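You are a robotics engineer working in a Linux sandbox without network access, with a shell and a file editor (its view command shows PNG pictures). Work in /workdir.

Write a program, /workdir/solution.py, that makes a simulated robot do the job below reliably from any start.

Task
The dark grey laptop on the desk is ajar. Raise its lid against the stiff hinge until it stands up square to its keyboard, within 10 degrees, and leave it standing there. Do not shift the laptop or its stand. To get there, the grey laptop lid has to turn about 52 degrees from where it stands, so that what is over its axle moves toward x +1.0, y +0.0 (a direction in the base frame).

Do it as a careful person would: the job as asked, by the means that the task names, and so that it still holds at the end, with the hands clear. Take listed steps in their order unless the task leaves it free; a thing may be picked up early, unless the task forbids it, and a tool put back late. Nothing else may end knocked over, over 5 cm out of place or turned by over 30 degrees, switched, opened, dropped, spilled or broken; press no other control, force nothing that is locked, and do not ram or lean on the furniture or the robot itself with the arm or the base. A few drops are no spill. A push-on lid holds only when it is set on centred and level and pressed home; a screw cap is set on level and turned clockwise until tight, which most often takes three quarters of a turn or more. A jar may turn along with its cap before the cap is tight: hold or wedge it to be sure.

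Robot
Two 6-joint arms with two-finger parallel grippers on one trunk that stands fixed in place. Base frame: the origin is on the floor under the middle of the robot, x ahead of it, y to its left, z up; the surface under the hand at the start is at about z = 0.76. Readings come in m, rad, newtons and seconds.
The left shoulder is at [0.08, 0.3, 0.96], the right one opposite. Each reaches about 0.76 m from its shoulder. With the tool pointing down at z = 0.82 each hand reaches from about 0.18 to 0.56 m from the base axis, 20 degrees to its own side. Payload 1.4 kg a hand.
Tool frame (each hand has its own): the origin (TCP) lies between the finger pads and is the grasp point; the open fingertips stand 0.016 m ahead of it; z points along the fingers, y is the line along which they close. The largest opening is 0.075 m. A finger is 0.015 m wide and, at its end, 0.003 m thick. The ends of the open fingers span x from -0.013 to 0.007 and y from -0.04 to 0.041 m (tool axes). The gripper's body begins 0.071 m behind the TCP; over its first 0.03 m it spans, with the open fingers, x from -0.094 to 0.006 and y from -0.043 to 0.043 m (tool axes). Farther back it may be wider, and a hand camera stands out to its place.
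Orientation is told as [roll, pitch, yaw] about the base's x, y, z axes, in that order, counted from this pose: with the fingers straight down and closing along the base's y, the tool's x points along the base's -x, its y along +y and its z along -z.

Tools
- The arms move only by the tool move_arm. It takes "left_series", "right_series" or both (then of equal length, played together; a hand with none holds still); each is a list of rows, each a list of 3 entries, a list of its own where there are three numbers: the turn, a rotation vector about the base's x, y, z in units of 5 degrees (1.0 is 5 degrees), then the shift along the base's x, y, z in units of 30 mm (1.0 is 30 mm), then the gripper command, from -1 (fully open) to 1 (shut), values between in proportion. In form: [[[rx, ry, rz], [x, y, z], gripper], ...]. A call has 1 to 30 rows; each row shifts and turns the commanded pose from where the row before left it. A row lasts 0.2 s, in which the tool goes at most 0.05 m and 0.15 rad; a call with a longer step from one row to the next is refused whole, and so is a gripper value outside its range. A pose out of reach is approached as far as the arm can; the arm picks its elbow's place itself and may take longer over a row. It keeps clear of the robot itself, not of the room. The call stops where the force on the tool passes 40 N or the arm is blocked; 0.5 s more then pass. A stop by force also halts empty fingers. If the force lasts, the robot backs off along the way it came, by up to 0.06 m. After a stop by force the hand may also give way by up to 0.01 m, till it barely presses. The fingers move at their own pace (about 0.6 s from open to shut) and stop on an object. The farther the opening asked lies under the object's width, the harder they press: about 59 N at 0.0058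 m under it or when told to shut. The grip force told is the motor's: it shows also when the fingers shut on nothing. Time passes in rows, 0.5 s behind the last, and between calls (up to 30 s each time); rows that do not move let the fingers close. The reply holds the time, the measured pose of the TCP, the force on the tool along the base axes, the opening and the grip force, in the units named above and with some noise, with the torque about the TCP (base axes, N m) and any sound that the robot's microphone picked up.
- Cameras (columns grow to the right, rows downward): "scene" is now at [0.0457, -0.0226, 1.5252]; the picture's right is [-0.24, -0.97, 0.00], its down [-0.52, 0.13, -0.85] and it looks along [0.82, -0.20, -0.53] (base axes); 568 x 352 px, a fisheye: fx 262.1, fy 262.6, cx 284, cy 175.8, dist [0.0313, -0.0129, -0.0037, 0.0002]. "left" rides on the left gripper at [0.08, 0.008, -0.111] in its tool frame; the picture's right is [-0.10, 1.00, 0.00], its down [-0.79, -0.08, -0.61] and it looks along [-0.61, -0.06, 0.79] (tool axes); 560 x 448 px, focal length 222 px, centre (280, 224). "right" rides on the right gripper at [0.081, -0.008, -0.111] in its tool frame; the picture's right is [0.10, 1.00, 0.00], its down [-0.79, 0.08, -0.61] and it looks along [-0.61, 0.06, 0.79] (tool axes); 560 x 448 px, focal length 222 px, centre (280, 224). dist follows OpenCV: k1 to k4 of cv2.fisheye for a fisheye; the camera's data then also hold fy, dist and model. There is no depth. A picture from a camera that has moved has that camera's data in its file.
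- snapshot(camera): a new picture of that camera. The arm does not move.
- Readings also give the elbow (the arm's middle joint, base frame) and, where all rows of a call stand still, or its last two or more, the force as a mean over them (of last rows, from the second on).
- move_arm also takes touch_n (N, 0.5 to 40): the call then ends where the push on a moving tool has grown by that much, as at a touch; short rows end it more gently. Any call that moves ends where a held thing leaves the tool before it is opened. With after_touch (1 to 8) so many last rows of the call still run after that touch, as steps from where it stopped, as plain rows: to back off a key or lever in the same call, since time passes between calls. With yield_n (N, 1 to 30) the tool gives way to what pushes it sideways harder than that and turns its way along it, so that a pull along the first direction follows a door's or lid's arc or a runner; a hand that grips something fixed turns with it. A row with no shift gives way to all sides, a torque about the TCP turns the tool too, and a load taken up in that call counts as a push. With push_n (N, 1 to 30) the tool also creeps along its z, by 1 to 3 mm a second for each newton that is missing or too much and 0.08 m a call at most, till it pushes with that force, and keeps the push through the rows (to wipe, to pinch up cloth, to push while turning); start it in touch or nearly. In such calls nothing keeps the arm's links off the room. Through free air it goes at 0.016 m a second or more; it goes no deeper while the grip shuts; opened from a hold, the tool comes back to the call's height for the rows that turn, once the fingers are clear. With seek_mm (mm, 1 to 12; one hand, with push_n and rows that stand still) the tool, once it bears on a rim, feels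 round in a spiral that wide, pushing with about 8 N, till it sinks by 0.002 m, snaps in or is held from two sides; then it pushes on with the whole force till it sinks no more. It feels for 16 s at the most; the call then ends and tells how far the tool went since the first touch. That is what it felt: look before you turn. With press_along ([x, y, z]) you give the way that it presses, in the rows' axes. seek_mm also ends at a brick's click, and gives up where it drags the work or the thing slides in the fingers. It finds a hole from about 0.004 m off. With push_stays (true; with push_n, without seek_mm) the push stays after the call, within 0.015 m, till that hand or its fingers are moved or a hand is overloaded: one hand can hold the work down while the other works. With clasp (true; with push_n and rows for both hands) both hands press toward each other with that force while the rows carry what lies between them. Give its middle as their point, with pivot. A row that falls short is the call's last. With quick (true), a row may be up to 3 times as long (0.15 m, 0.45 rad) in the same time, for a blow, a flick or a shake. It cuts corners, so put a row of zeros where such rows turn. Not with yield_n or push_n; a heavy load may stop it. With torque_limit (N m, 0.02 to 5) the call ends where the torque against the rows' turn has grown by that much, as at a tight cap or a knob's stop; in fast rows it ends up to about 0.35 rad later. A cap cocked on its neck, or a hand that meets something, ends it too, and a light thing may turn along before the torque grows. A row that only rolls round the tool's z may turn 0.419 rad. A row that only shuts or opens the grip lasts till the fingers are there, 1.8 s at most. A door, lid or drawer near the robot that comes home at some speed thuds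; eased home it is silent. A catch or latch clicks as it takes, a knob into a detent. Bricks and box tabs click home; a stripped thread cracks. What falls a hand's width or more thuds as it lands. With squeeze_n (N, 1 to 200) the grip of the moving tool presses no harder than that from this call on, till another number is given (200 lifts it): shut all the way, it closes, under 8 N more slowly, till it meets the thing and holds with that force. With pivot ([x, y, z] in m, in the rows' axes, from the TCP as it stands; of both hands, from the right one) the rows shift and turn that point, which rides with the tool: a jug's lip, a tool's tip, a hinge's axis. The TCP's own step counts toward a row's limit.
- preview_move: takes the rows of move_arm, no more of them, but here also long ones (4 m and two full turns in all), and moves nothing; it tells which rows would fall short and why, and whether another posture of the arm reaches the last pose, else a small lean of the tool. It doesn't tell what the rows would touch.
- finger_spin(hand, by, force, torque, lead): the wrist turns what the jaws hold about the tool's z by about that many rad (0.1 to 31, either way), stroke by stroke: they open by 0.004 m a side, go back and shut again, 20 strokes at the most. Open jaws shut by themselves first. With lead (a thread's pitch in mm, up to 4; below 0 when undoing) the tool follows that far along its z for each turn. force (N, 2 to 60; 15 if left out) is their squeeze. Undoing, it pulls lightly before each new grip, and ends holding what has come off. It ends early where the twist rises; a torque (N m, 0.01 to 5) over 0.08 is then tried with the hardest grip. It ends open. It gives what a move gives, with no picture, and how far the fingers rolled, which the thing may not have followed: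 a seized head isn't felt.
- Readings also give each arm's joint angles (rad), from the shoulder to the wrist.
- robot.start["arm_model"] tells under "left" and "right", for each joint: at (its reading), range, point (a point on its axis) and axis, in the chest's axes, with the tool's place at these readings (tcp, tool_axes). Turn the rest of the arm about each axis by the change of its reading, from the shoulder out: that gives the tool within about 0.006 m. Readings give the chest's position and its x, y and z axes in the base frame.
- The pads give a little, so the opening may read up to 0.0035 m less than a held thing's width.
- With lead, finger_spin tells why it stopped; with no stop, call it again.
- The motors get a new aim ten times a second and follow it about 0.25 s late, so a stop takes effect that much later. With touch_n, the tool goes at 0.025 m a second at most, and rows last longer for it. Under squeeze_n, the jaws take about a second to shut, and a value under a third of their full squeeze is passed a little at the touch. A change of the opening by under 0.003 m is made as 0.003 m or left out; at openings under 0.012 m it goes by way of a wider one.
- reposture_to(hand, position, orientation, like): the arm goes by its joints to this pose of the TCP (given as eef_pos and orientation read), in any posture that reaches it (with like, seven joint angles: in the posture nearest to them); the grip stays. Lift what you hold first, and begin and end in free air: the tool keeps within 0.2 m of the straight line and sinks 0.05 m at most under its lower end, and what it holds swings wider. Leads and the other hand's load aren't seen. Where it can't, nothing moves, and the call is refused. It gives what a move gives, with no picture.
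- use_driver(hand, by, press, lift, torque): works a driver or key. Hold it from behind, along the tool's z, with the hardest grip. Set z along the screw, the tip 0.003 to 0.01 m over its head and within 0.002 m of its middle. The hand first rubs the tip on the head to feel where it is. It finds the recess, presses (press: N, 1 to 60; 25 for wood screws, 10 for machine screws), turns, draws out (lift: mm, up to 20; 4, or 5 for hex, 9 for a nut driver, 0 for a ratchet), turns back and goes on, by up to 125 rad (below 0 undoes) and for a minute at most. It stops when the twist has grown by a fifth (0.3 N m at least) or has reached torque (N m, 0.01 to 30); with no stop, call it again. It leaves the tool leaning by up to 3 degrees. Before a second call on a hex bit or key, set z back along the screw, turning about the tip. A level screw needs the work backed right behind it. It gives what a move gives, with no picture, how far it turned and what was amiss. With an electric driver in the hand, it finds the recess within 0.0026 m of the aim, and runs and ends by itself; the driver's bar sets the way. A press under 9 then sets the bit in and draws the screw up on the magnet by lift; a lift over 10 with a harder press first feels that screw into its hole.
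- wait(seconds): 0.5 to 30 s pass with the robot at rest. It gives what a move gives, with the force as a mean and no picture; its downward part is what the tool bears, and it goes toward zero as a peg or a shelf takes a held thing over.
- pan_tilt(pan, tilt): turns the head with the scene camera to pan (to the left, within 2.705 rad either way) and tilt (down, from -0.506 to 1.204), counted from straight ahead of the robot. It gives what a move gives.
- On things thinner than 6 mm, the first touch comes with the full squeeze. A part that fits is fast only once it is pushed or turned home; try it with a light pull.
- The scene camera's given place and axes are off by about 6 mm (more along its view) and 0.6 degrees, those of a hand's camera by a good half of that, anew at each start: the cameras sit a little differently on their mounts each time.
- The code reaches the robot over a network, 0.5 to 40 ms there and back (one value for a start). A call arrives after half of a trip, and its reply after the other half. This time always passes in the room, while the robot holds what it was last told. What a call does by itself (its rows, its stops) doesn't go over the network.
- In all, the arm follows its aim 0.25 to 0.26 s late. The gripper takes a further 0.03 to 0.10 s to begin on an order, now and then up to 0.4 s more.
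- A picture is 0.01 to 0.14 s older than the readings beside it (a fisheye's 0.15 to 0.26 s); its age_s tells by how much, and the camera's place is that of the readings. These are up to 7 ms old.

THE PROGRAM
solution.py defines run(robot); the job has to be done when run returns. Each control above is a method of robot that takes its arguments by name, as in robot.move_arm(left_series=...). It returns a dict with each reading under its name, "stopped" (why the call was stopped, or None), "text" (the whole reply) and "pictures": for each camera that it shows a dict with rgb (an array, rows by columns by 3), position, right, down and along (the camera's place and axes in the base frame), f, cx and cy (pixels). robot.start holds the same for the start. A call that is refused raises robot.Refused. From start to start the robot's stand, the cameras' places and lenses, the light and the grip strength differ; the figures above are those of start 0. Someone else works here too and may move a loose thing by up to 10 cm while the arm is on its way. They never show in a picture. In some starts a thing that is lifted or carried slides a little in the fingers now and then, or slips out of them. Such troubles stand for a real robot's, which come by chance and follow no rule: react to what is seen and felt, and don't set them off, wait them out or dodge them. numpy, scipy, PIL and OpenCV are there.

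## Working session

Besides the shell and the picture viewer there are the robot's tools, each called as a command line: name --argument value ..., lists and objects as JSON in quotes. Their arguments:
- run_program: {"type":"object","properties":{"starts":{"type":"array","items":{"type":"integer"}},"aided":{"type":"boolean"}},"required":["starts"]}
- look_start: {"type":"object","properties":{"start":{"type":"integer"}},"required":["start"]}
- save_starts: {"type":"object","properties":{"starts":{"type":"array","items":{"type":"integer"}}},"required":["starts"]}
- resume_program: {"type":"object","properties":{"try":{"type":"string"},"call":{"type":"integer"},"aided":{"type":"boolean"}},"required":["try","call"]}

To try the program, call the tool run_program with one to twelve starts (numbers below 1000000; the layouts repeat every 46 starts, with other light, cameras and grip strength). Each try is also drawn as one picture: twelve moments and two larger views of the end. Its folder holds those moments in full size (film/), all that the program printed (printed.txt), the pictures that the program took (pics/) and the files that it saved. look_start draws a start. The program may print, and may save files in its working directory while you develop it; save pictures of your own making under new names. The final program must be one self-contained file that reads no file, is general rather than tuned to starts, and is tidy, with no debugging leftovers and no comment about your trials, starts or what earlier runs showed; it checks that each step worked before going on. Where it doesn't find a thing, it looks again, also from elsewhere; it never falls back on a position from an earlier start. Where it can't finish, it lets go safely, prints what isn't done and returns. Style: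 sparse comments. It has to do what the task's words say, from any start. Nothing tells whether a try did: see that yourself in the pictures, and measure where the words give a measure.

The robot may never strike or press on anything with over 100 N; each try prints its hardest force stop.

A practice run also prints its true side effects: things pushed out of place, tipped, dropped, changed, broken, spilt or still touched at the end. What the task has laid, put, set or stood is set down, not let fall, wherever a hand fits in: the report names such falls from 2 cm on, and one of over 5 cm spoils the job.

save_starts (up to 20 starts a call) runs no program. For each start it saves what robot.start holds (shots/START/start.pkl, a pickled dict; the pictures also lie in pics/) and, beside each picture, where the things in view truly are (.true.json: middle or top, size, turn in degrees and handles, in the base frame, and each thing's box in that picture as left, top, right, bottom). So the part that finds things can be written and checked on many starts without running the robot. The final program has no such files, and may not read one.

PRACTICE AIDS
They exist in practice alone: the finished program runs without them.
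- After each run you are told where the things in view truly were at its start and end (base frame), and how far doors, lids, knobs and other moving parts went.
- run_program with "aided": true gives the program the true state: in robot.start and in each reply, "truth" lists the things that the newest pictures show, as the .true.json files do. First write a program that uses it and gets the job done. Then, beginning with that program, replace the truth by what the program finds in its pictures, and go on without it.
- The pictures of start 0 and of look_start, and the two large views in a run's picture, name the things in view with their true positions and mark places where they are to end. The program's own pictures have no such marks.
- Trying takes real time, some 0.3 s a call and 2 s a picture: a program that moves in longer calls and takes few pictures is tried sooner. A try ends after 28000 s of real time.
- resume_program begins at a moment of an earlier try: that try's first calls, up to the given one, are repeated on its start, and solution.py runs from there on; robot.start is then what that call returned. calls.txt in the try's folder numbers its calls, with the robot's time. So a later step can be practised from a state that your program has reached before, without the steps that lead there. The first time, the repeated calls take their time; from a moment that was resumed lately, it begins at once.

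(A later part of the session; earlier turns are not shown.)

View /tmp/m.png

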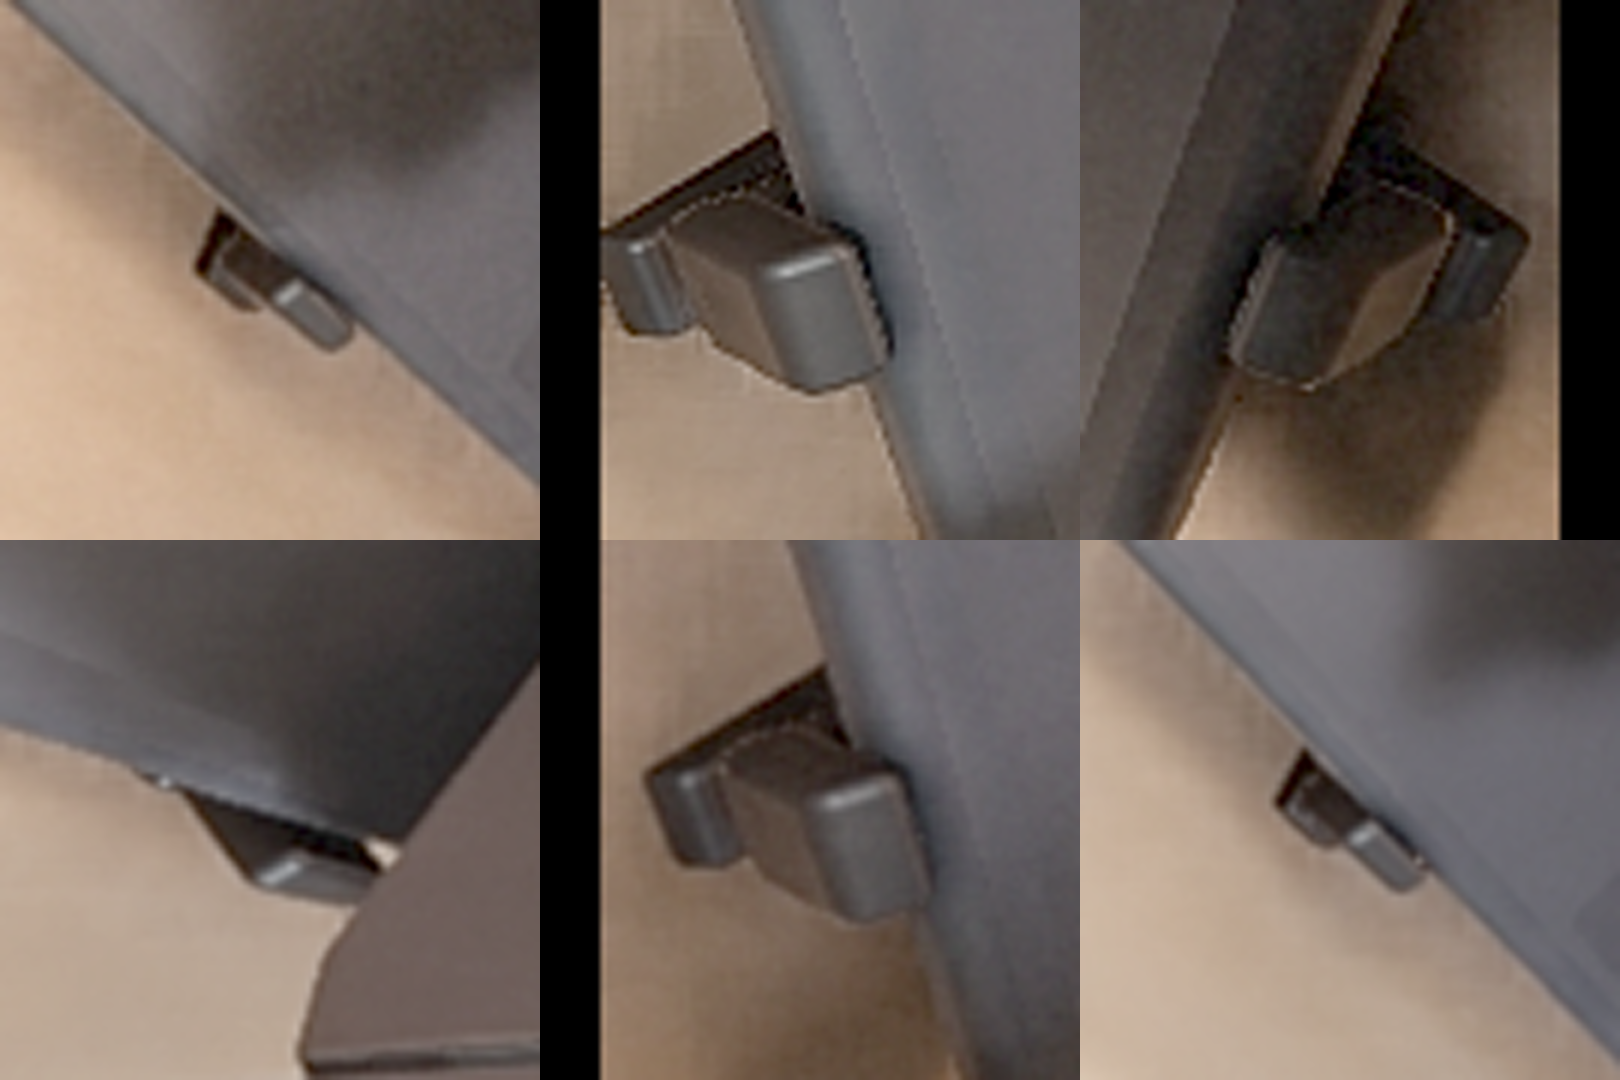

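View /tmp/m2.png

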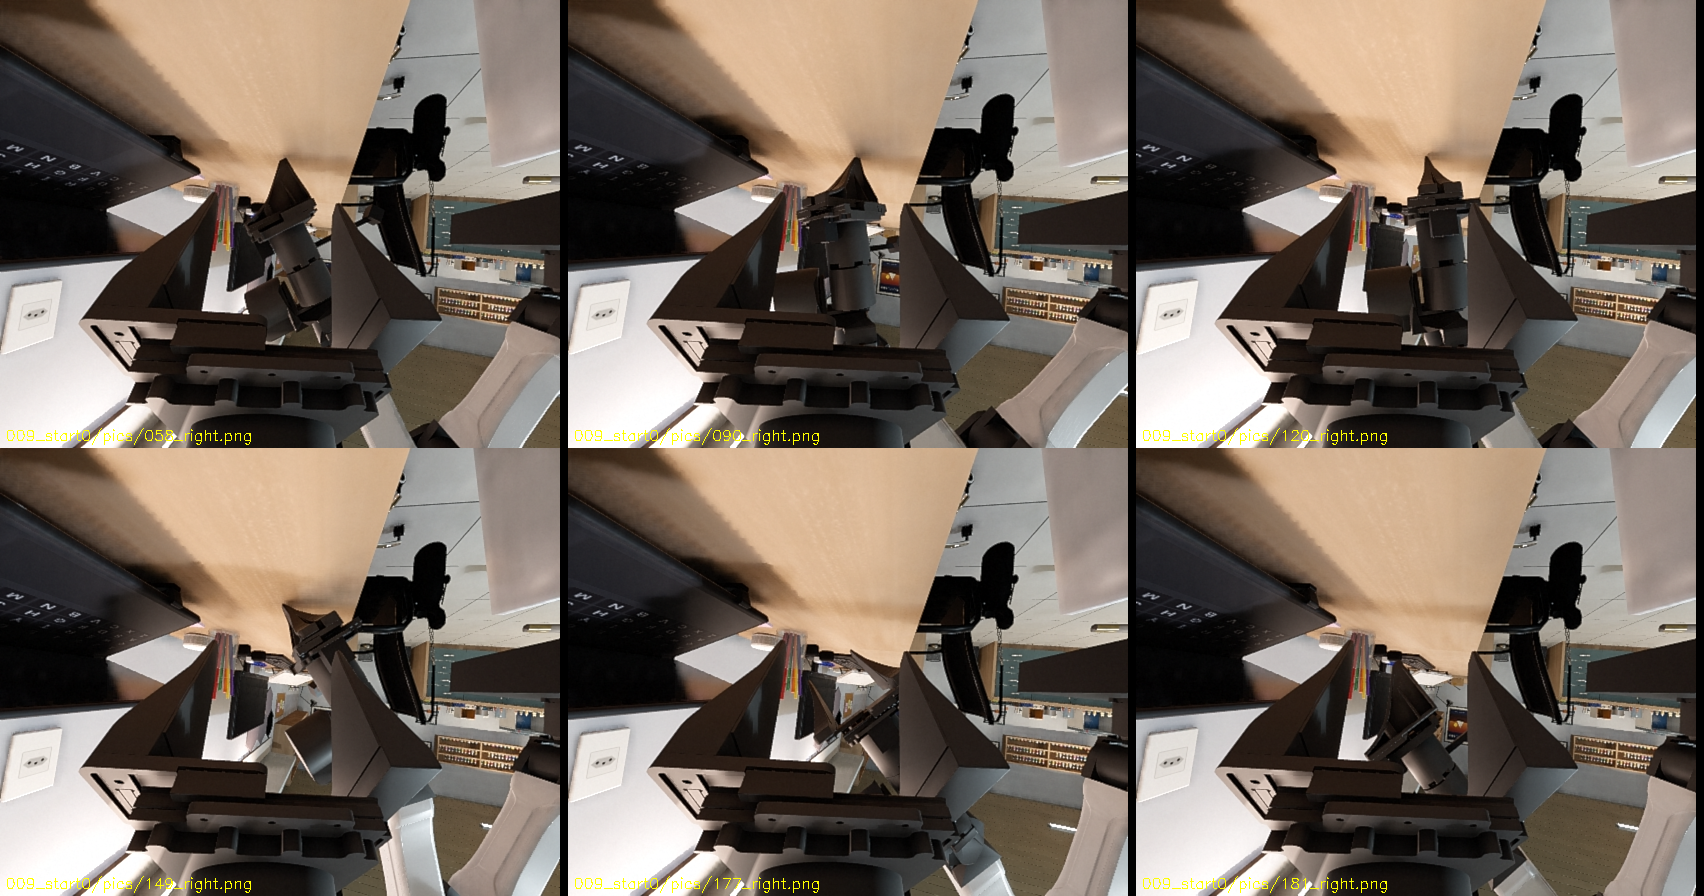

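```bash
cd /workdir && ls && ls dev runs && cat dev/vis.py
```

```text
dev
pics
runs
shots
solution.py
start0
dev:
ana.py
arm.py
base.py
ctl.py
ctl_old.py
exp1.py
exp2.py
exp3.py
exp4.py
exp5.py
ident.py
kin.py
lag.py
mont.py
post.py
post2.py
shim.py
thand.py
tvis.py
vis.py
vis_old.py

runs:
002_start1
005_start1
006_start1
007_start1
008_start1
009_start0
010_start1
011_start1
012_start0
012_start10
012_start2
012_start3
012_start4
012_start5
012_start6
012_start7
012_start8
012_start9
013_start1
014_start1
from dataclasses import dataclass, replace
from itertools import product

import cv2
import numpy as np
from scipy.ndimage import map_coordinates
from scipy.optimize import least_squares
from scipy.spatial.transform import Rotation as Rot

DEG = np.pi / 180
UP = np.array([0.0, 0.0, 1.0])

# The laptop's shape, as (along, across, normal) extents measured from the middle of its hinge.
BASE_BOX = np.array([[-0.0285, 0.1965], [-0.1775, 0.1775], [-0.018, -0.004]])
LID_BOX = np.array([[0.0, 0.1965], [-0.1775, 0.1775], [0.0, 0.006]])
DESK_Z = 0.76
HINGE_HEIGHT = 0.11
STAND_SLOPE = 23 * DEG
GOAL = 90 * DEG
AJAR = GOAL - 52 * DEG


@dataclass
class Laptop:
    """Middle of the hinge, heading, slope of the keyboard and opening of the lid."""
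    x: float
    y: float
    z: float
    yaw: float
    slope: float
    opening: float
    roll: float = 0.0

    @property
    def hinge(self):
        return np.array([self.x, self.y, self.z])

    def vector(self):
        return np.array([self.x, self.y, self.z, self.yaw, self.slope, self.opening, self.roll])

    def axes(self, opening):
        """Rows: away from the hinge, to the left, and the way a leaf at this opening rises."""
        c, s = np.cos(opening - self.slope), np.sin(opening - self.slope)
        return Rot.from_euler("xz", [self.roll, self.yaw]).apply([[-c, 0, s], [0, 1, 0], [s, 0, c]])

    def point(self, opening, along, across, normal=0.0):
        return self.hinge + np.array([along, across, normal]) @ self.axes(opening)

    def boxes(self):
        return [(self.axes(0.0), BASE_BOX), (self.axes(self.opening), LID_BOX)]


def project(pic, points):
    axes = np.array([pic["right"], pic["down"], pic["along"]])
    x, y, z = np.moveaxis((points - np.asarray(pic["position"])) @ axes.T, -1, 0)
    r = np.maximum(np.hypot(x, y), 1e-9)
    t = np.arctan2(r, z)
    if pic.get("model") == "fisheye":
        scale = t * np.polyval([*pic["dist"][::-1], 1.0], t * t) / r
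    else:
        scale = 1 / np.maximum(z, 1e-3)
    return np.stack([pic["cx"] + pic["f"] * scale * x,
                     pic["cy"] + pic.get("fy", pic["f"]) * scale * y], -1)


def sample(image, pixels, outside=np.nan):
    return map_coordinates(image, [pixels[..., 1] - 0.5, pixels[..., 0] - 0.5], order=1, cval=outside)


def brightness(pic):
    value = np.asarray(pic["rgb"], np.float32).mean(2)
    return value / np.percentile(value, 75)


def outline(laptop, pic, spacing):
    """Silhouette samples: box index, place in the box's axes, and outward normal in the picture."""
    boxes = laptop.boxes()
    hulls = [cv2.convexHull(project(pic, laptop.hinge + np.array(list(product(*box))) @ axes)
                            .astype(np.float32)) for axes, box in boxes]
    found = []
    for b, (axes, box) in enumerate(boxes):
        eye = axes @ (pic["position"] - laptop.hinge)
        faces_eye = np.stack([eye < box[:, 0], eye > box[:, 1]], 1)
        middle = project(pic, laptop.hinge + box.mean(1) @ axes)
        for run, i, j in product((0, 1), repeat=3):
            if faces_eye[1 - run, i] == faces_eye[2, j]:
                continue
            steps = np.arange(box[run, 0] + 0.008, box[run, 1] - 0.006, spacing)
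            local = np.zeros((len(steps), 3))
            local[:, run], local[:, 1 - run], local[:, 2] = steps, box[1 - run, i], box[2, j]
            world = laptop.hinge + local @ axes
            pixels = project(pic, world)
            normals = (project(pic, world + 1e-3 * axes[run]) - pixels)[:, ::-1] * [1, -1]
            normals /= np.linalg.norm(normals, axis=1, keepdims=True)
            normals *= np.sign(((pixels - middle) * normals).sum(1, keepdims=True))
            found += [(b, p, n) for p, px, n in zip(local, pixels, normals)
                      if cv2.pointPolygonTest(hulls[1 - b], tuple(px + 2 * n), True) < -1.5]
    return tuple(np.array(column) for column in zip(*found))


def place(laptop, index, local):
    axes = np.array([axes for axes, _ in laptop.boxes()])
    return laptop.hinge + np.einsum("ni,nij->nj", local, axes[index])


def search(pic, hidden):
    """The place on the desk where the laptop's shape best matches a dark patch on a light ground."""
    light = np.clip((cv2.GaussianBlur(brightness(pic), (0, 0), 1.0) - 0.4) / 0.25, 0, 1)
    light[hidden > 0] = 0.5
    shifts = np.array(list(product(np.arange(-0.2, 0.2, 0.015), np.arange(-0.45, 0.45, 0.015), [0.0])))
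    best = (-np.inf, None)
    for yaw, opening in product(np.arange(-24, 25, 8) * DEG, AJAR + np.array([-15, 0, 15]) * DEG):
        guess = Laptop(0.8, 0.0, DESK_Z + HINGE_HEIGHT, yaw, STAND_SLOPE, opening)
        index, local, normals = outline(guess, pic, 0.025)
        pixels = project(pic, place(guess, index, local) + shifts[:, None])
        inner = (pixels + pixels.mean(1, keepdims=True)) / 2
        score = (sample(light, pixels + 4 * normals, 0.5) - sample(light, pixels - 4 * normals, 0.5)
                 - sample(light, inner, 0.5)).mean(1)
        k = score.argmax()
        if score[k] > best[0]:
            best = (score[k], replace(guess, x=guess.x + shifts[k, 0], y=guess.y + shifts[k, 1]))
    return best[1]


def find_edges(value, hidden, pixels, normals, reach):
    """Distance along each normal to the strongest dark-to-light step, and whether there is one."""
    offsets = np.arange(-reach, reach + 0.01, 0.25)
    line = pixels[:, None] + offsets[:, None] * normals[:, None]
    inside, outside = sample(value, line - normals[:, None]), sample(value, line + normals[:, None])
    rise = np.nan_to_num(outside - inside) * (inside < 0.6)
    peak = rise.argmax(1)
    strength = rise.max(1)
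    weight = np.maximum(rise - 0.6 * strength[:, None], 0) * (np.abs(offsets - offsets[peak, None]) < 1.6)
    distance = (weight * offsets).sum(1) / np.maximum(weight.sum(1), 1e-9)
    visible = sample(hidden, pixels, 1.0) < 0.5
    return distance, visible & (strength > 0.08) & (np.abs(offsets[peak]) < reach), visible


def refine(pic, hidden, guess, spread, reaches=(7, 5, 3, 3)):
    """Fit the silhouette to the picture's edges. Returns the laptop and the share of matched outline."""
    value = brightness(pic)
    laptop = guess
    for reach in reaches:
        index, local, normals = outline(laptop, pic, 0.005)
        pixels = project(pic, place(laptop, index, local))
        distance, good, visible = find_edges(value, hidden, pixels, normals, reach)
        if good.sum() < 40:
            return guess, 0.0

        def misfit(v):
            moved = project(pic, place(Laptop(*v), index, local)) - pixels
            return ((moved * normals).sum(1) - distance)[good]

        def residuals(v):
            e = misfit(v)
            return np.r_[np.sign(e) * np.sqrt(np.log1p((e / 0.6) ** 2)), 3 * (v - guess.vector()) / spread]

        laptop = Laptop(*least_squares(residuals, laptop.vector(), x_scale=spread).x)
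    return laptop, (np.abs(misfit(laptop.vector())) < 1.2).sum() / visible.sum()
```

```bash
cd /workdir && cat dev/arm.py dev/exp3.py dev/shim.py
```

```text
# Joint springs (N m/rad) and dry friction (N m), shoulder to wrist.
STIFFNESS = np.array([80.0, 80.0, 80.0, 10.0, 10.0, 10.0])
FRICTION = np.array([0.3, 0.8, 0.6, 0.1, 0.05, 0.05])
OPEN, SHUT = -1.0, 1.0
UNSEEN_FLEX = 0.05


class Trouble(Exception):
    pass


class Arm:
    def __init__(self, robot, hand):
        self.robot, self.hand, self.reading = robot, hand, robot.start
        self.side = 1 if hand == "left" else -1
        model, chest = robot.start["arm_model"][hand], np.array(robot.start["chest position"])
        self.used = np.linalg.norm(model["axis"], axis=1) > 0.5
        self.joint_axes = np.array(model["axis"])[self.used]
        self.joint_points = np.array(model["point"])[self.used] + chest
        self.limits = np.array(model["range"])[self.used]
        self.home = np.array(model["at"])[self.used]
        self.home_tcp = np.array(model["tcp"]) + chest
        self.home_turn = Rot.from_matrix(np.transpose(model["tool_axes"]))
        self.goal = self.aim = self.home
        self.force = np.zeros(3)
        self.grip = OPEN
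        self.tip = np.zeros(3)

    @property
    def joints(self):
        return np.array(self.reading[self.hand + "_joint angles"])[self.used]

    def chain(self, q):
        turn, shift, axes, points = Rot.identity(), np.zeros(3), [], []
        for axis, point, angle in zip(self.joint_axes, self.joint_points, q - self.home):
            axes.append(turn.apply(axis))
            points.append(turn.apply(point) + shift)
            turn = turn * Rot.from_rotvec(axis * angle)
            shift = points[-1] - turn.apply(point)
        return turn.apply(self.home_tcp) + shift, turn * self.home_turn, np.array(axes), np.array(points)

    def pose(self, q):
        tcp, turn, _, _ = self.chain(q)
        return tcp + turn.apply(self.tip), turn

    def jacobian(self, q):
        tcp, turn, axes, points = self.chain(q)
        return np.hstack([np.cross(axes, tcp + turn.apply(self.tip) - points), axes]).T

    def solve(self, tip, turn, near):
        def error(q):
            at, facing = self.pose(q)
            return np.r_[at - tip, 0.03 * (facing * turn.inv()).as_rotvec()]
        low, high = self.limits.T + [[0.03], [-0.03]]
        low[2] = 0.6
        q = least_squares(error, np.clip(near, low, high), bounds=(low, high)).x
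        if np.linalg.norm(error(q)) > 0.01:
            raise Trouble(f"the {self.hand} hand cannot reach far enough")
        return q

    def where(self):
        """The fingertip's place, allowing for the flex that the joint readings miss."""
        return self.pose(self.joints - UNSEEN_FLEX * (self.aim - self.joints))[0]

    def effort(self, way):
        """The push along way, judged by the bend of the wrist, which has the least friction."""
        return STIFFNESS[3] * (self.aim - self.joints)[3] / (way @ self.jacobian(self.joints)[:3, 3])

    def follow(self, path):
        """Pass through (tip, turn, force) waypoints, aiming beyond each by what the joints will yield."""
        rows = []
        goal, aim, force = self.goal, self.aim, self.force
        for tip, turn, next_force in path:
            next_goal = self.solve(tip, turn, goal)
            lever = self.jacobian(next_goal)[:3].T
            motion = next_goal - goal + UNSEEN_FLEX * lever @ (next_force - force) / STIFFNESS
            drag = FRICTION * np.tanh(4 * motion / (np.abs(motion).max() + 1e-4))
            next_aim = next_goal + ((1 + UNSEEN_FLEX) * lever @ next_force + drag) / STIFFNESS
            (a, turn_a), (b, turn_b) = self.chain(aim)[:2], self.chain(next_aim)[:2]
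            spin = (turn_b * turn_a.inv()).as_rotvec()
            n = 1 + int(max(np.linalg.norm(b - a) / 0.045, np.linalg.norm(spin) / 0.14))
            rows += [[(spin / n / (5 * DEG)).tolist(), ((b - a) / n / 0.03).tolist(), self.grip]] * n
            goal, aim, force = next_goal, next_aim, next_force
        for first in range(0, len(rows), 30):
            self.reading = self.robot.move_arm(**{self.hand + "_series": rows[first:first + 30]})
            if self.reading["stopped"]:
                self.goal, self.aim, self.force = self.joints, self.joints, np.zeros(3)
                raise Trouble(f"the {self.hand} arm was stopped: {self.reading['stopped']}")
        self.goal, self.aim, self.force = goal, aim, force

    def move(self, tip=None, turn=None, force=np.zeros(3), pace=0.02):
        at, facing = self.pose(self.goal)
        shift = (self.where() if tip is None else tip) - at
        spin = np.zeros(3) if turn is None else (turn * facing.inv()).as_rotvec()
        n = 1 + int(max(np.linalg.norm(shift) / pace, np.linalg.norm(spin) / 0.12,
                        np.linalg.norm(force - self.force) / 2.0))
        self.follow([(at + s * shift, Rot.from_rotvec(s * spin) * facing, self.force + s * (force - self.force))
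                     for s in np.arange(1, n + 1) / n])


def facing(yaw, pitch, roll):
    return Rot.from_euler("ZYZ", [yaw, 90 * DEG + pitch, roll])


def arm_mask(pic, arms):
    mask = np.zeros(pic["rgb"].shape[:2], np.float32)
    for arm in arms:
        tcp, turn, _, points = arm.chain(arm.joints)
        balls = [(p, 0.055) for a, b in zip(points[1:], points[2:]) for p in np.linspace(a, b, 8)]
        balls += [(tcp + turn.apply(p), r) for p, r in
                  (([0, 0, 0], 0.055), ([-0.04, 0, -0.08], 0.08), ([0.08, 0, -0.11], 0.045))]
        for centre, radius in balls:
            size = 1.1 * pic["f"] * radius / np.linalg.norm(centre - pic["position"])
            cv2.circle(mask, tuple(project(pic, centre).round().astype(int).tolist()), round(size), 1.0, -1)
    return mask


DROOP=0.014
HOLD=16.0
BETA=20*DEG
RADIUS=0.180
def run(robot):
    left, right = Arm(robot, "left"), Arm(robot, "right")
    robot.pan_tilt(pan=0.0, tilt=0.72)
    robot.wait(seconds=0.5)
    r = robot.snapshot(camera="scene")
    T=[t for t in r["truth"] if t["name"]=="grey laptop lid"][0]
    laptop=Laptop(*T["pivot"],-1.8*DEG,23*DEG,38*DEG)
    lifter, holder = (left, right) if laptop.y > 0 else (right, left)
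    roll = holder.side * 90 * DEG
    holder.tip, holder.grip = np.array([0, 0, 0.016]), SHUT
    lifter.tip = np.array([0, lifter.side * 0.0375, 0.016])
    hold_turn = facing(laptop.yaw - holder.side * 40 * DEG, 26 * DEG, roll)
    hold_at = laptop.point(0.0, 0.155, holder.side * 0.085) + DROOP * UP
    lift_turn = lambda opening: facing(laptop.yaw - lifter.side * 15 * DEG, -(3 * DEG + 0.15 * (opening - AJAR)), roll)
    lift_at = laptop.point(laptop.opening, RADIUS, lifter.side * 0.005) + DROOP * UP
    back = -hold_turn.apply([0, 0, 1])
    for arm in (holder, lifter):
        arm.move(arm.where() + 0.08 * UP)
    holder.move(hold_at + 0.13 * back + 0.03 * UP, hold_turn)
    lifter.move(lift_at + [-0.11, lifter.side * 0.04, -0.01], lift_turn(laptop.opening))
    robot.snapshot(camera=holder.hand); robot.snapshot(camera=lifter.hand)
    holder.move(hold_at + 0.07 * back * [1, 1, 0] + 0.015*UP)
    holder.move(hold_at + 0.012*UP, pace=0.012)
    print("hover", holder.where()-hold_at)
    holder.move(hold_at, force=-3*UP, pace=0.003)
    print("touch", holder.where()-hold_at)
    holder.move(force=-HOLD*UP)
    print("press", holder.where()-hold_at, holder.effort(-UP), holder.aim-holder.joints)
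    lifter.move(lift_at + [-0.05, 0, -0.02])
    lifter.move(lift_at - 0.02*UP, pace=0.012)
    print("hover", lifter.where()-lift_at)
    def way(a):
        along,_,normal=laptop.axes(a)
        return normal+np.tan(min(BETA,a-laptop.slope))*along
    lifter.move(lift_at, force=3*way(laptop.opening), pace=0.004)
    tip=lifter.where()
    print("touch", tip-lift_at)
    robot.snapshot(camera=lifter.hand)
    hinge = tip - RADIUS * laptop.axes(laptop.opening)[0]
    def polar():
        a, b, c = laptop.axes(0.0) @ (lifter.where() - hinge)
        return np.hypot(a, c), np.arctan2(c, a)
    for push in np.arange(4,17,0.8):
        lifter.move(tip, force=push*way(laptop.opening))
        r,angle=polar()
        print(f"  push {push:.1f} r {r:.4f} angle {angle/DEG:.1f} effort {lifter.effort(way(angle)):.1f}")
        if angle>laptop.opening+2*DEG: break
    N0=lifter.effort(way(angle))
    print("N0",N0)
    need=lambda a: N0*(0.8+0.2*np.cos(a-laptop.slope))
    for goal in np.array([48,56,64,72,80,88])*DEG:
        lifter.follow([(hinge+RADIUS*laptop.axes(a)[0], lift_turn(a), need(a)*way(a)) for a in np.linspace(angle,goal,7)[1:]])
        angle=goal
        r,a=polar()
        print(f"  goal {goal/DEG:.0f} r {r:.4f} angle {a/DEG:.1f} effort {lifter.effort(way(angle)):.1f} hold", holder.where()-hold_at)
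        if abs(r-RADIUS)>0.015: break
    robot.snapshot(camera=lifter.hand); robot.snapshot(camera="scene")
    lifter.move()
    lifter.move(lifter.where() - 0.03 * laptop.axes(angle)[2], pace=0.01)
    lifter.move(np.array([0.5, lifter.side * 0.28, 1.0]))
    holder.move()
    holder.move(hold_at + 0.02 * UP)
    holder.move(hold_at + 0.13 * back + 0.03 * UP)
    holder.move(np.array([0.5, holder.side * 0.24, 1.0]))
    robot.snapshot(camera="scene")


import pickle as _pickle
np.set_printoptions(precision=4, suppress=True, linewidth=200)
_run = run
class _Spy:
    def __init__(s, robot): s._r = robot; s.log = []
    def __getattr__(s, n):
        f = getattr(s._r, n)
        if n not in ("move_arm", "snapshot", "wait", "pan_tilt"): return f
        def g(**k):
            r = f(**k)
            s.log.append((n, k, r))
            if n == "move_arm":
                h = "left" if "left_series" in k else "right"
                T = {t["name"]: t for t in r.get("truth", [])}
                l = T.get("grey laptop lid"); b = T.get("grey laptop")
                print(f"[{len(s.log)}]", h[0], r["clock"], r[h + "_eef_pos"], r[h + "_wrist_force"], r["stopped"] or "",
                      (l["now"], l["pivot"], l["axis"][0]) if l else "", (b["centre"], b["tilt"]) if b else "")
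            return r
        return g
def run(robot):
    spy = _Spy(robot)
    try: _run(spy)
    finally: _pickle.dump((robot.start, spy.log), open("log.pkl", "wb"))
```

```bash
cd /workdir && cat dev/thand.py dev/post2.py dev/ana.py dev/exp5.py
```

```text
import sys,pickle,types,glob,numpy as np
exec(open('/workdir/dev/vis.py').read()+open('/workdir/dev/arm.py').read())
np.set_printoptions(precision=1,suppress=True,linewidth=200)
def own_mask(pic,arm,w):
    tcp,turn=arm.chain(arm.joints)[:2]; m=np.zeros(pic['rgb'].shape[:2],np.float32)
    for s in(-1,1):
        P=[(x,s*(w/2+y),z) for z,xs,ys in((0.022,(-.016,.012),(-.006,.009)),(-.075,(-.07,.012),(-.006,.04))) for x in xs for y in ys]
        cv2.fillConvexPoly(m,cv2.convexHull(project(pic,tcp+turn.apply(P)).round().astype(np.int32)),1.0)
    m[int(project(pic,tcp+turn.apply([.008,0,-.062]))[1]):]=1
    return m
def hsearch(pic,hidden,guess):
    light = np.clip((cv2.GaussianBlur(brightness(pic), (0, 0), 2.0) - 0.2) / 0.4, 0, 1)
    index, local, normals = outline(guess, pic, 0.01)
    shifts=np.array(list(product(np.arange(-.03,.031,.01),np.arange(-.05,.051,.005),np.arange(-.04,.051,.005))))
    pixels = project(pic, place(guess, index, local) + shifts[:, None])
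    score=((sample(light,pixels+5*normals,.5)-sample(light,pixels-5*normals,.5))*(1-sample(hidden,pixels,1.0))).mean(1)
    k=score.argmax(); return Laptop(*(guess.vector()+np.r_[shifts[k],0,0,0,0]))
if __name__=='__main__':
  ims=[]
  for d in sorted(glob.glob('/workdir/runs/01[12]_*')):
    S,L=pickle.load(open(d+'/log.pkl','rb')); R=types.SimpleNamespace(start=S)
    touch=[l.strip() for l in open(d+'/printed.txt') if l.startswith('touch')]
    sn=[(k['camera'],r) for n,k,r in L if n=='snapshot' and k['camera']!='scene'][:2]
    T=[t for t in L[2][2]['truth'] if t['name']=='grey laptop lid'][0]; true=Laptop(*T['pivot'],-1.8*DEG,23*DEG,38*DEG)
    for i,(h,r) in enumerate(sn):
        a=Arm(R,h); a.reading=L[6][2]; pic=r['pictures'][h]; a.tip=np.array([0,a.side*.0375*i,.016])
        tcp,turn=a.chain(a.joints)[:2]
        hid=own_mask(pic,a,.075*i); g=hsearch(pic,hid,true)
        f,m=refine(pic,hid,g,np.array([.03,.03,.03,4*DEG,4*DEG,.3*DEG,4*DEG]),(16,10,6,4,3))
        tip=a.pose(a.joints)[0]; off=true.hinge+(f.axes(0)@(tip-f.hinge))@true.axes(0)-tip
        print(d[-7:],'HL'[i],h[0],'off',off*1e3,'ang',(f.vector()-true.vector())[3:]/DEG,'m %.2f'%m,touch[i],'cam',turn.inv().apply(pic['position']-tcp)*1e3,pic['f'])
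        im=np.ascontiguousarray(pic['rgb'][:,:,::-1]).copy(); im[hid>0,1]=np.minimum(im[hid>0,1].astype(int)+40,255)
        for M,c in((true,(0,0,255)),(f,(0,255,0))):
            ix,l,n=outline(M,pic,.008)
            for p in project(pic,place(M,ix,l)): cv2.circle(im,tuple(np.clip(p,-999,999).astype(int).tolist()),1,c,-1)
        ims.append(im[:330,60:500])
  while len(ims)%4: ims.append(ims[0]*0)
  cv2.imwrite('/tmp/m.png',np.vstack([np.hstack(ims[i:i+4]) for i in range(0,len(ims),4)]))
exec(open('/workdir/dev/post.py').read().split("if __name__")[0])
for y,hn,ln in((-0.059,'left','right'),(0.041,'right','left')):
    L=Laptop(.811,y,.87,-.03,23*DEG,38*DEG); h,l=A[hn],A[ln]; s=h.side
    h.tip=np.array([0,0,.016]); l.tip=np.array([0,l.side*.0375,.016])
    LC={}
    for o in(38,50,60,75,90):
        ql=l.solve(L.point(o*DEG,.183,-.01*s),facing(s*15*DEG,-(3+.15*(o-38))*DEG,s*90*DEG),l.home); LC[o]=cloud(l,ql,.075)
    print('y',y,ql)
    for lat in (.09,):
     for roll in(75,90,105):
      for yaw in(50,60,70,80,90):
        for p in(18,24,30):
            at=L.point(0,.16,lat*s)
            try:q=h.solve(at,facing(-s*yaw*DEG,p*DEG,s*roll*DEG),h.home)
            except Trouble: print(roll,yaw,p,'no');continue
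            J=h.jacobian(q)[2]; C=cloud(h,q,0); far=np.linalg.norm(C[:,:3]-at,axis=1)>.06
            cup=(np.linalg.norm(C[:,:2]-[.695,y+.37],axis=1)-C[:,3]).min()-.055
            print(roll,yaw,p,q.round(2),'e %.0f'%((h.pose(q)[1]*facing(-s*yaw*DEG,p*DEG,s*roll*DEG).inv()).magnitude()/DEG),'J',J[3:].round(2),'Pmax %.1f'%(0.32/np.abs(J/STIFFNESS).max()),'lid %.3f'%min([boxdist(C,L,L.axes(o*DEG),LID_BOX) for o in(38,45,50,55,60,70)]),'base %.3f'%boxdist(C[far],L,L.axes(0),BASE_BOX),'zmin %.3f'%(C[:,2]-C[:,3])[far].min(),'cup %.3f'%cup,'hand %.3f'%min([dist(C,c) for c in LC.values()]))
import sys,pickle,types,runpy,numpy as np
d=sys.argv[1]
M=types.SimpleNamespace(**runpy.run_path(d+'/solution.py'))
S,L=pickle.load(open(d+'/log.pkl','rb'))
np.set_printoptions(precision=3,suppress=True,linewidth=220)
for i,(n,k,r) in enumerate(L):
    if n!='move_arm': continue
    T={t['name']:t for t in r.get('truth',[])}; l=T.get('grey laptop lid')
    print(i+1,r['clock'],*[f"{h[0]} {np.array(r[h+'_eef_pos'])} {np.array(r[h+'_wrist_force'])} q{np.array(r[h+'_joint angles'])[[1,3,4,5]]}" for h in ('left','right')],(l['now'],l['pivot'],l['axis'][0]) if l else '')
DROOP=0.014
HOLD=16.0
BETA=20*DEG
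RADIUS=0.170
def run(robot):
    left, right = Arm(robot, "left"), Arm(robot, "right")
    robot.pan_tilt(pan=0.0, tilt=0.72)
    robot.wait(seconds=0.5)
    r = robot.snapshot(camera="scene")
    T=[t for t in r["truth"] if t["name"]=="grey laptop lid"][0]
    laptop=Laptop(*T["pivot"],-1.8*DEG,23*DEG,38*DEG)
    lifter, holder = (left, right) if laptop.y > 0 else (right, left)
    roll = holder.side * 90 * DEG
    holder.tip, holder.grip = np.array([0, 0, 0.016]), SHUT
    lifter.tip = np.array([0, lifter.side * 0.0375, 0.016])
    hold_turn = facing(laptop.yaw - holder.side * 28 * DEG, 26 * DEG, roll)
    hold_at = laptop.point(0.0, 0.145, holder.side * 0.085) + DROOP * UP
    lift_turn = lambda opening: facing(laptop.yaw - lifter.side * 15 * DEG, -(3 * DEG + 0.15 * (opening - AJAR)), roll)
    lift_at = laptop.point(laptop.opening, RADIUS, lifter.side * 0.005) + DROOP * UP
    back = -hold_turn.apply([0, 0, 1])
    for arm in (holder, lifter):
        arm.move(arm.where() + 0.08 * UP)
    holder.move(hold_at + 0.13 * back + 0.03 * UP, hold_turn)
    lifter.move(lift_at + [-0.11, lifter.side * 0.04, -0.01], lift_turn(laptop.opening))

    def F(a):
        w=1/(FRICTION+0.0); J=a.jacobian(a.joints)[:3].T
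        return np.linalg.lstsq(J*w[:,None],w*STIFFNESS*(a.aim-a.joints),rcond=None)[0]
    def rep(n,a,ref): print(n,(a.where()-ref)*1e3,F(a).round(1),(STIFFNESS*(a.aim-a.joints)).round(2))
    holder.move(hold_at + 0.07 * back * [1, 1, 0] + 0.015*UP)
    holder.move(hold_at + 0.012*UP, pace=0.012)
    holder.move(hold_at, force=-3*UP, pace=0.003); rep("touch",holder,hold_at)
    holder.move(hold_at, force=-7*UP); rep("press",holder,hold_at)

    holder.move(hold_at, force=-14*UP); rep("press",holder,hold_at)
    for P in np.arange(15,34,1.0):
        holder.move(hold_at, force=np.array([0,0,-P])); rep(f"P{P}",holder,hold_at)
        if P%4==0:
            lifter.move(lifter.where()+0.01*UP,pace=0.001)
    for f in np.arange(2,25,1.9):
        holder.move(hold_at, force=np.array([-f,0.4*f*holder.side,-P])); rep(f"pull{f}",holder,hold_at)
```

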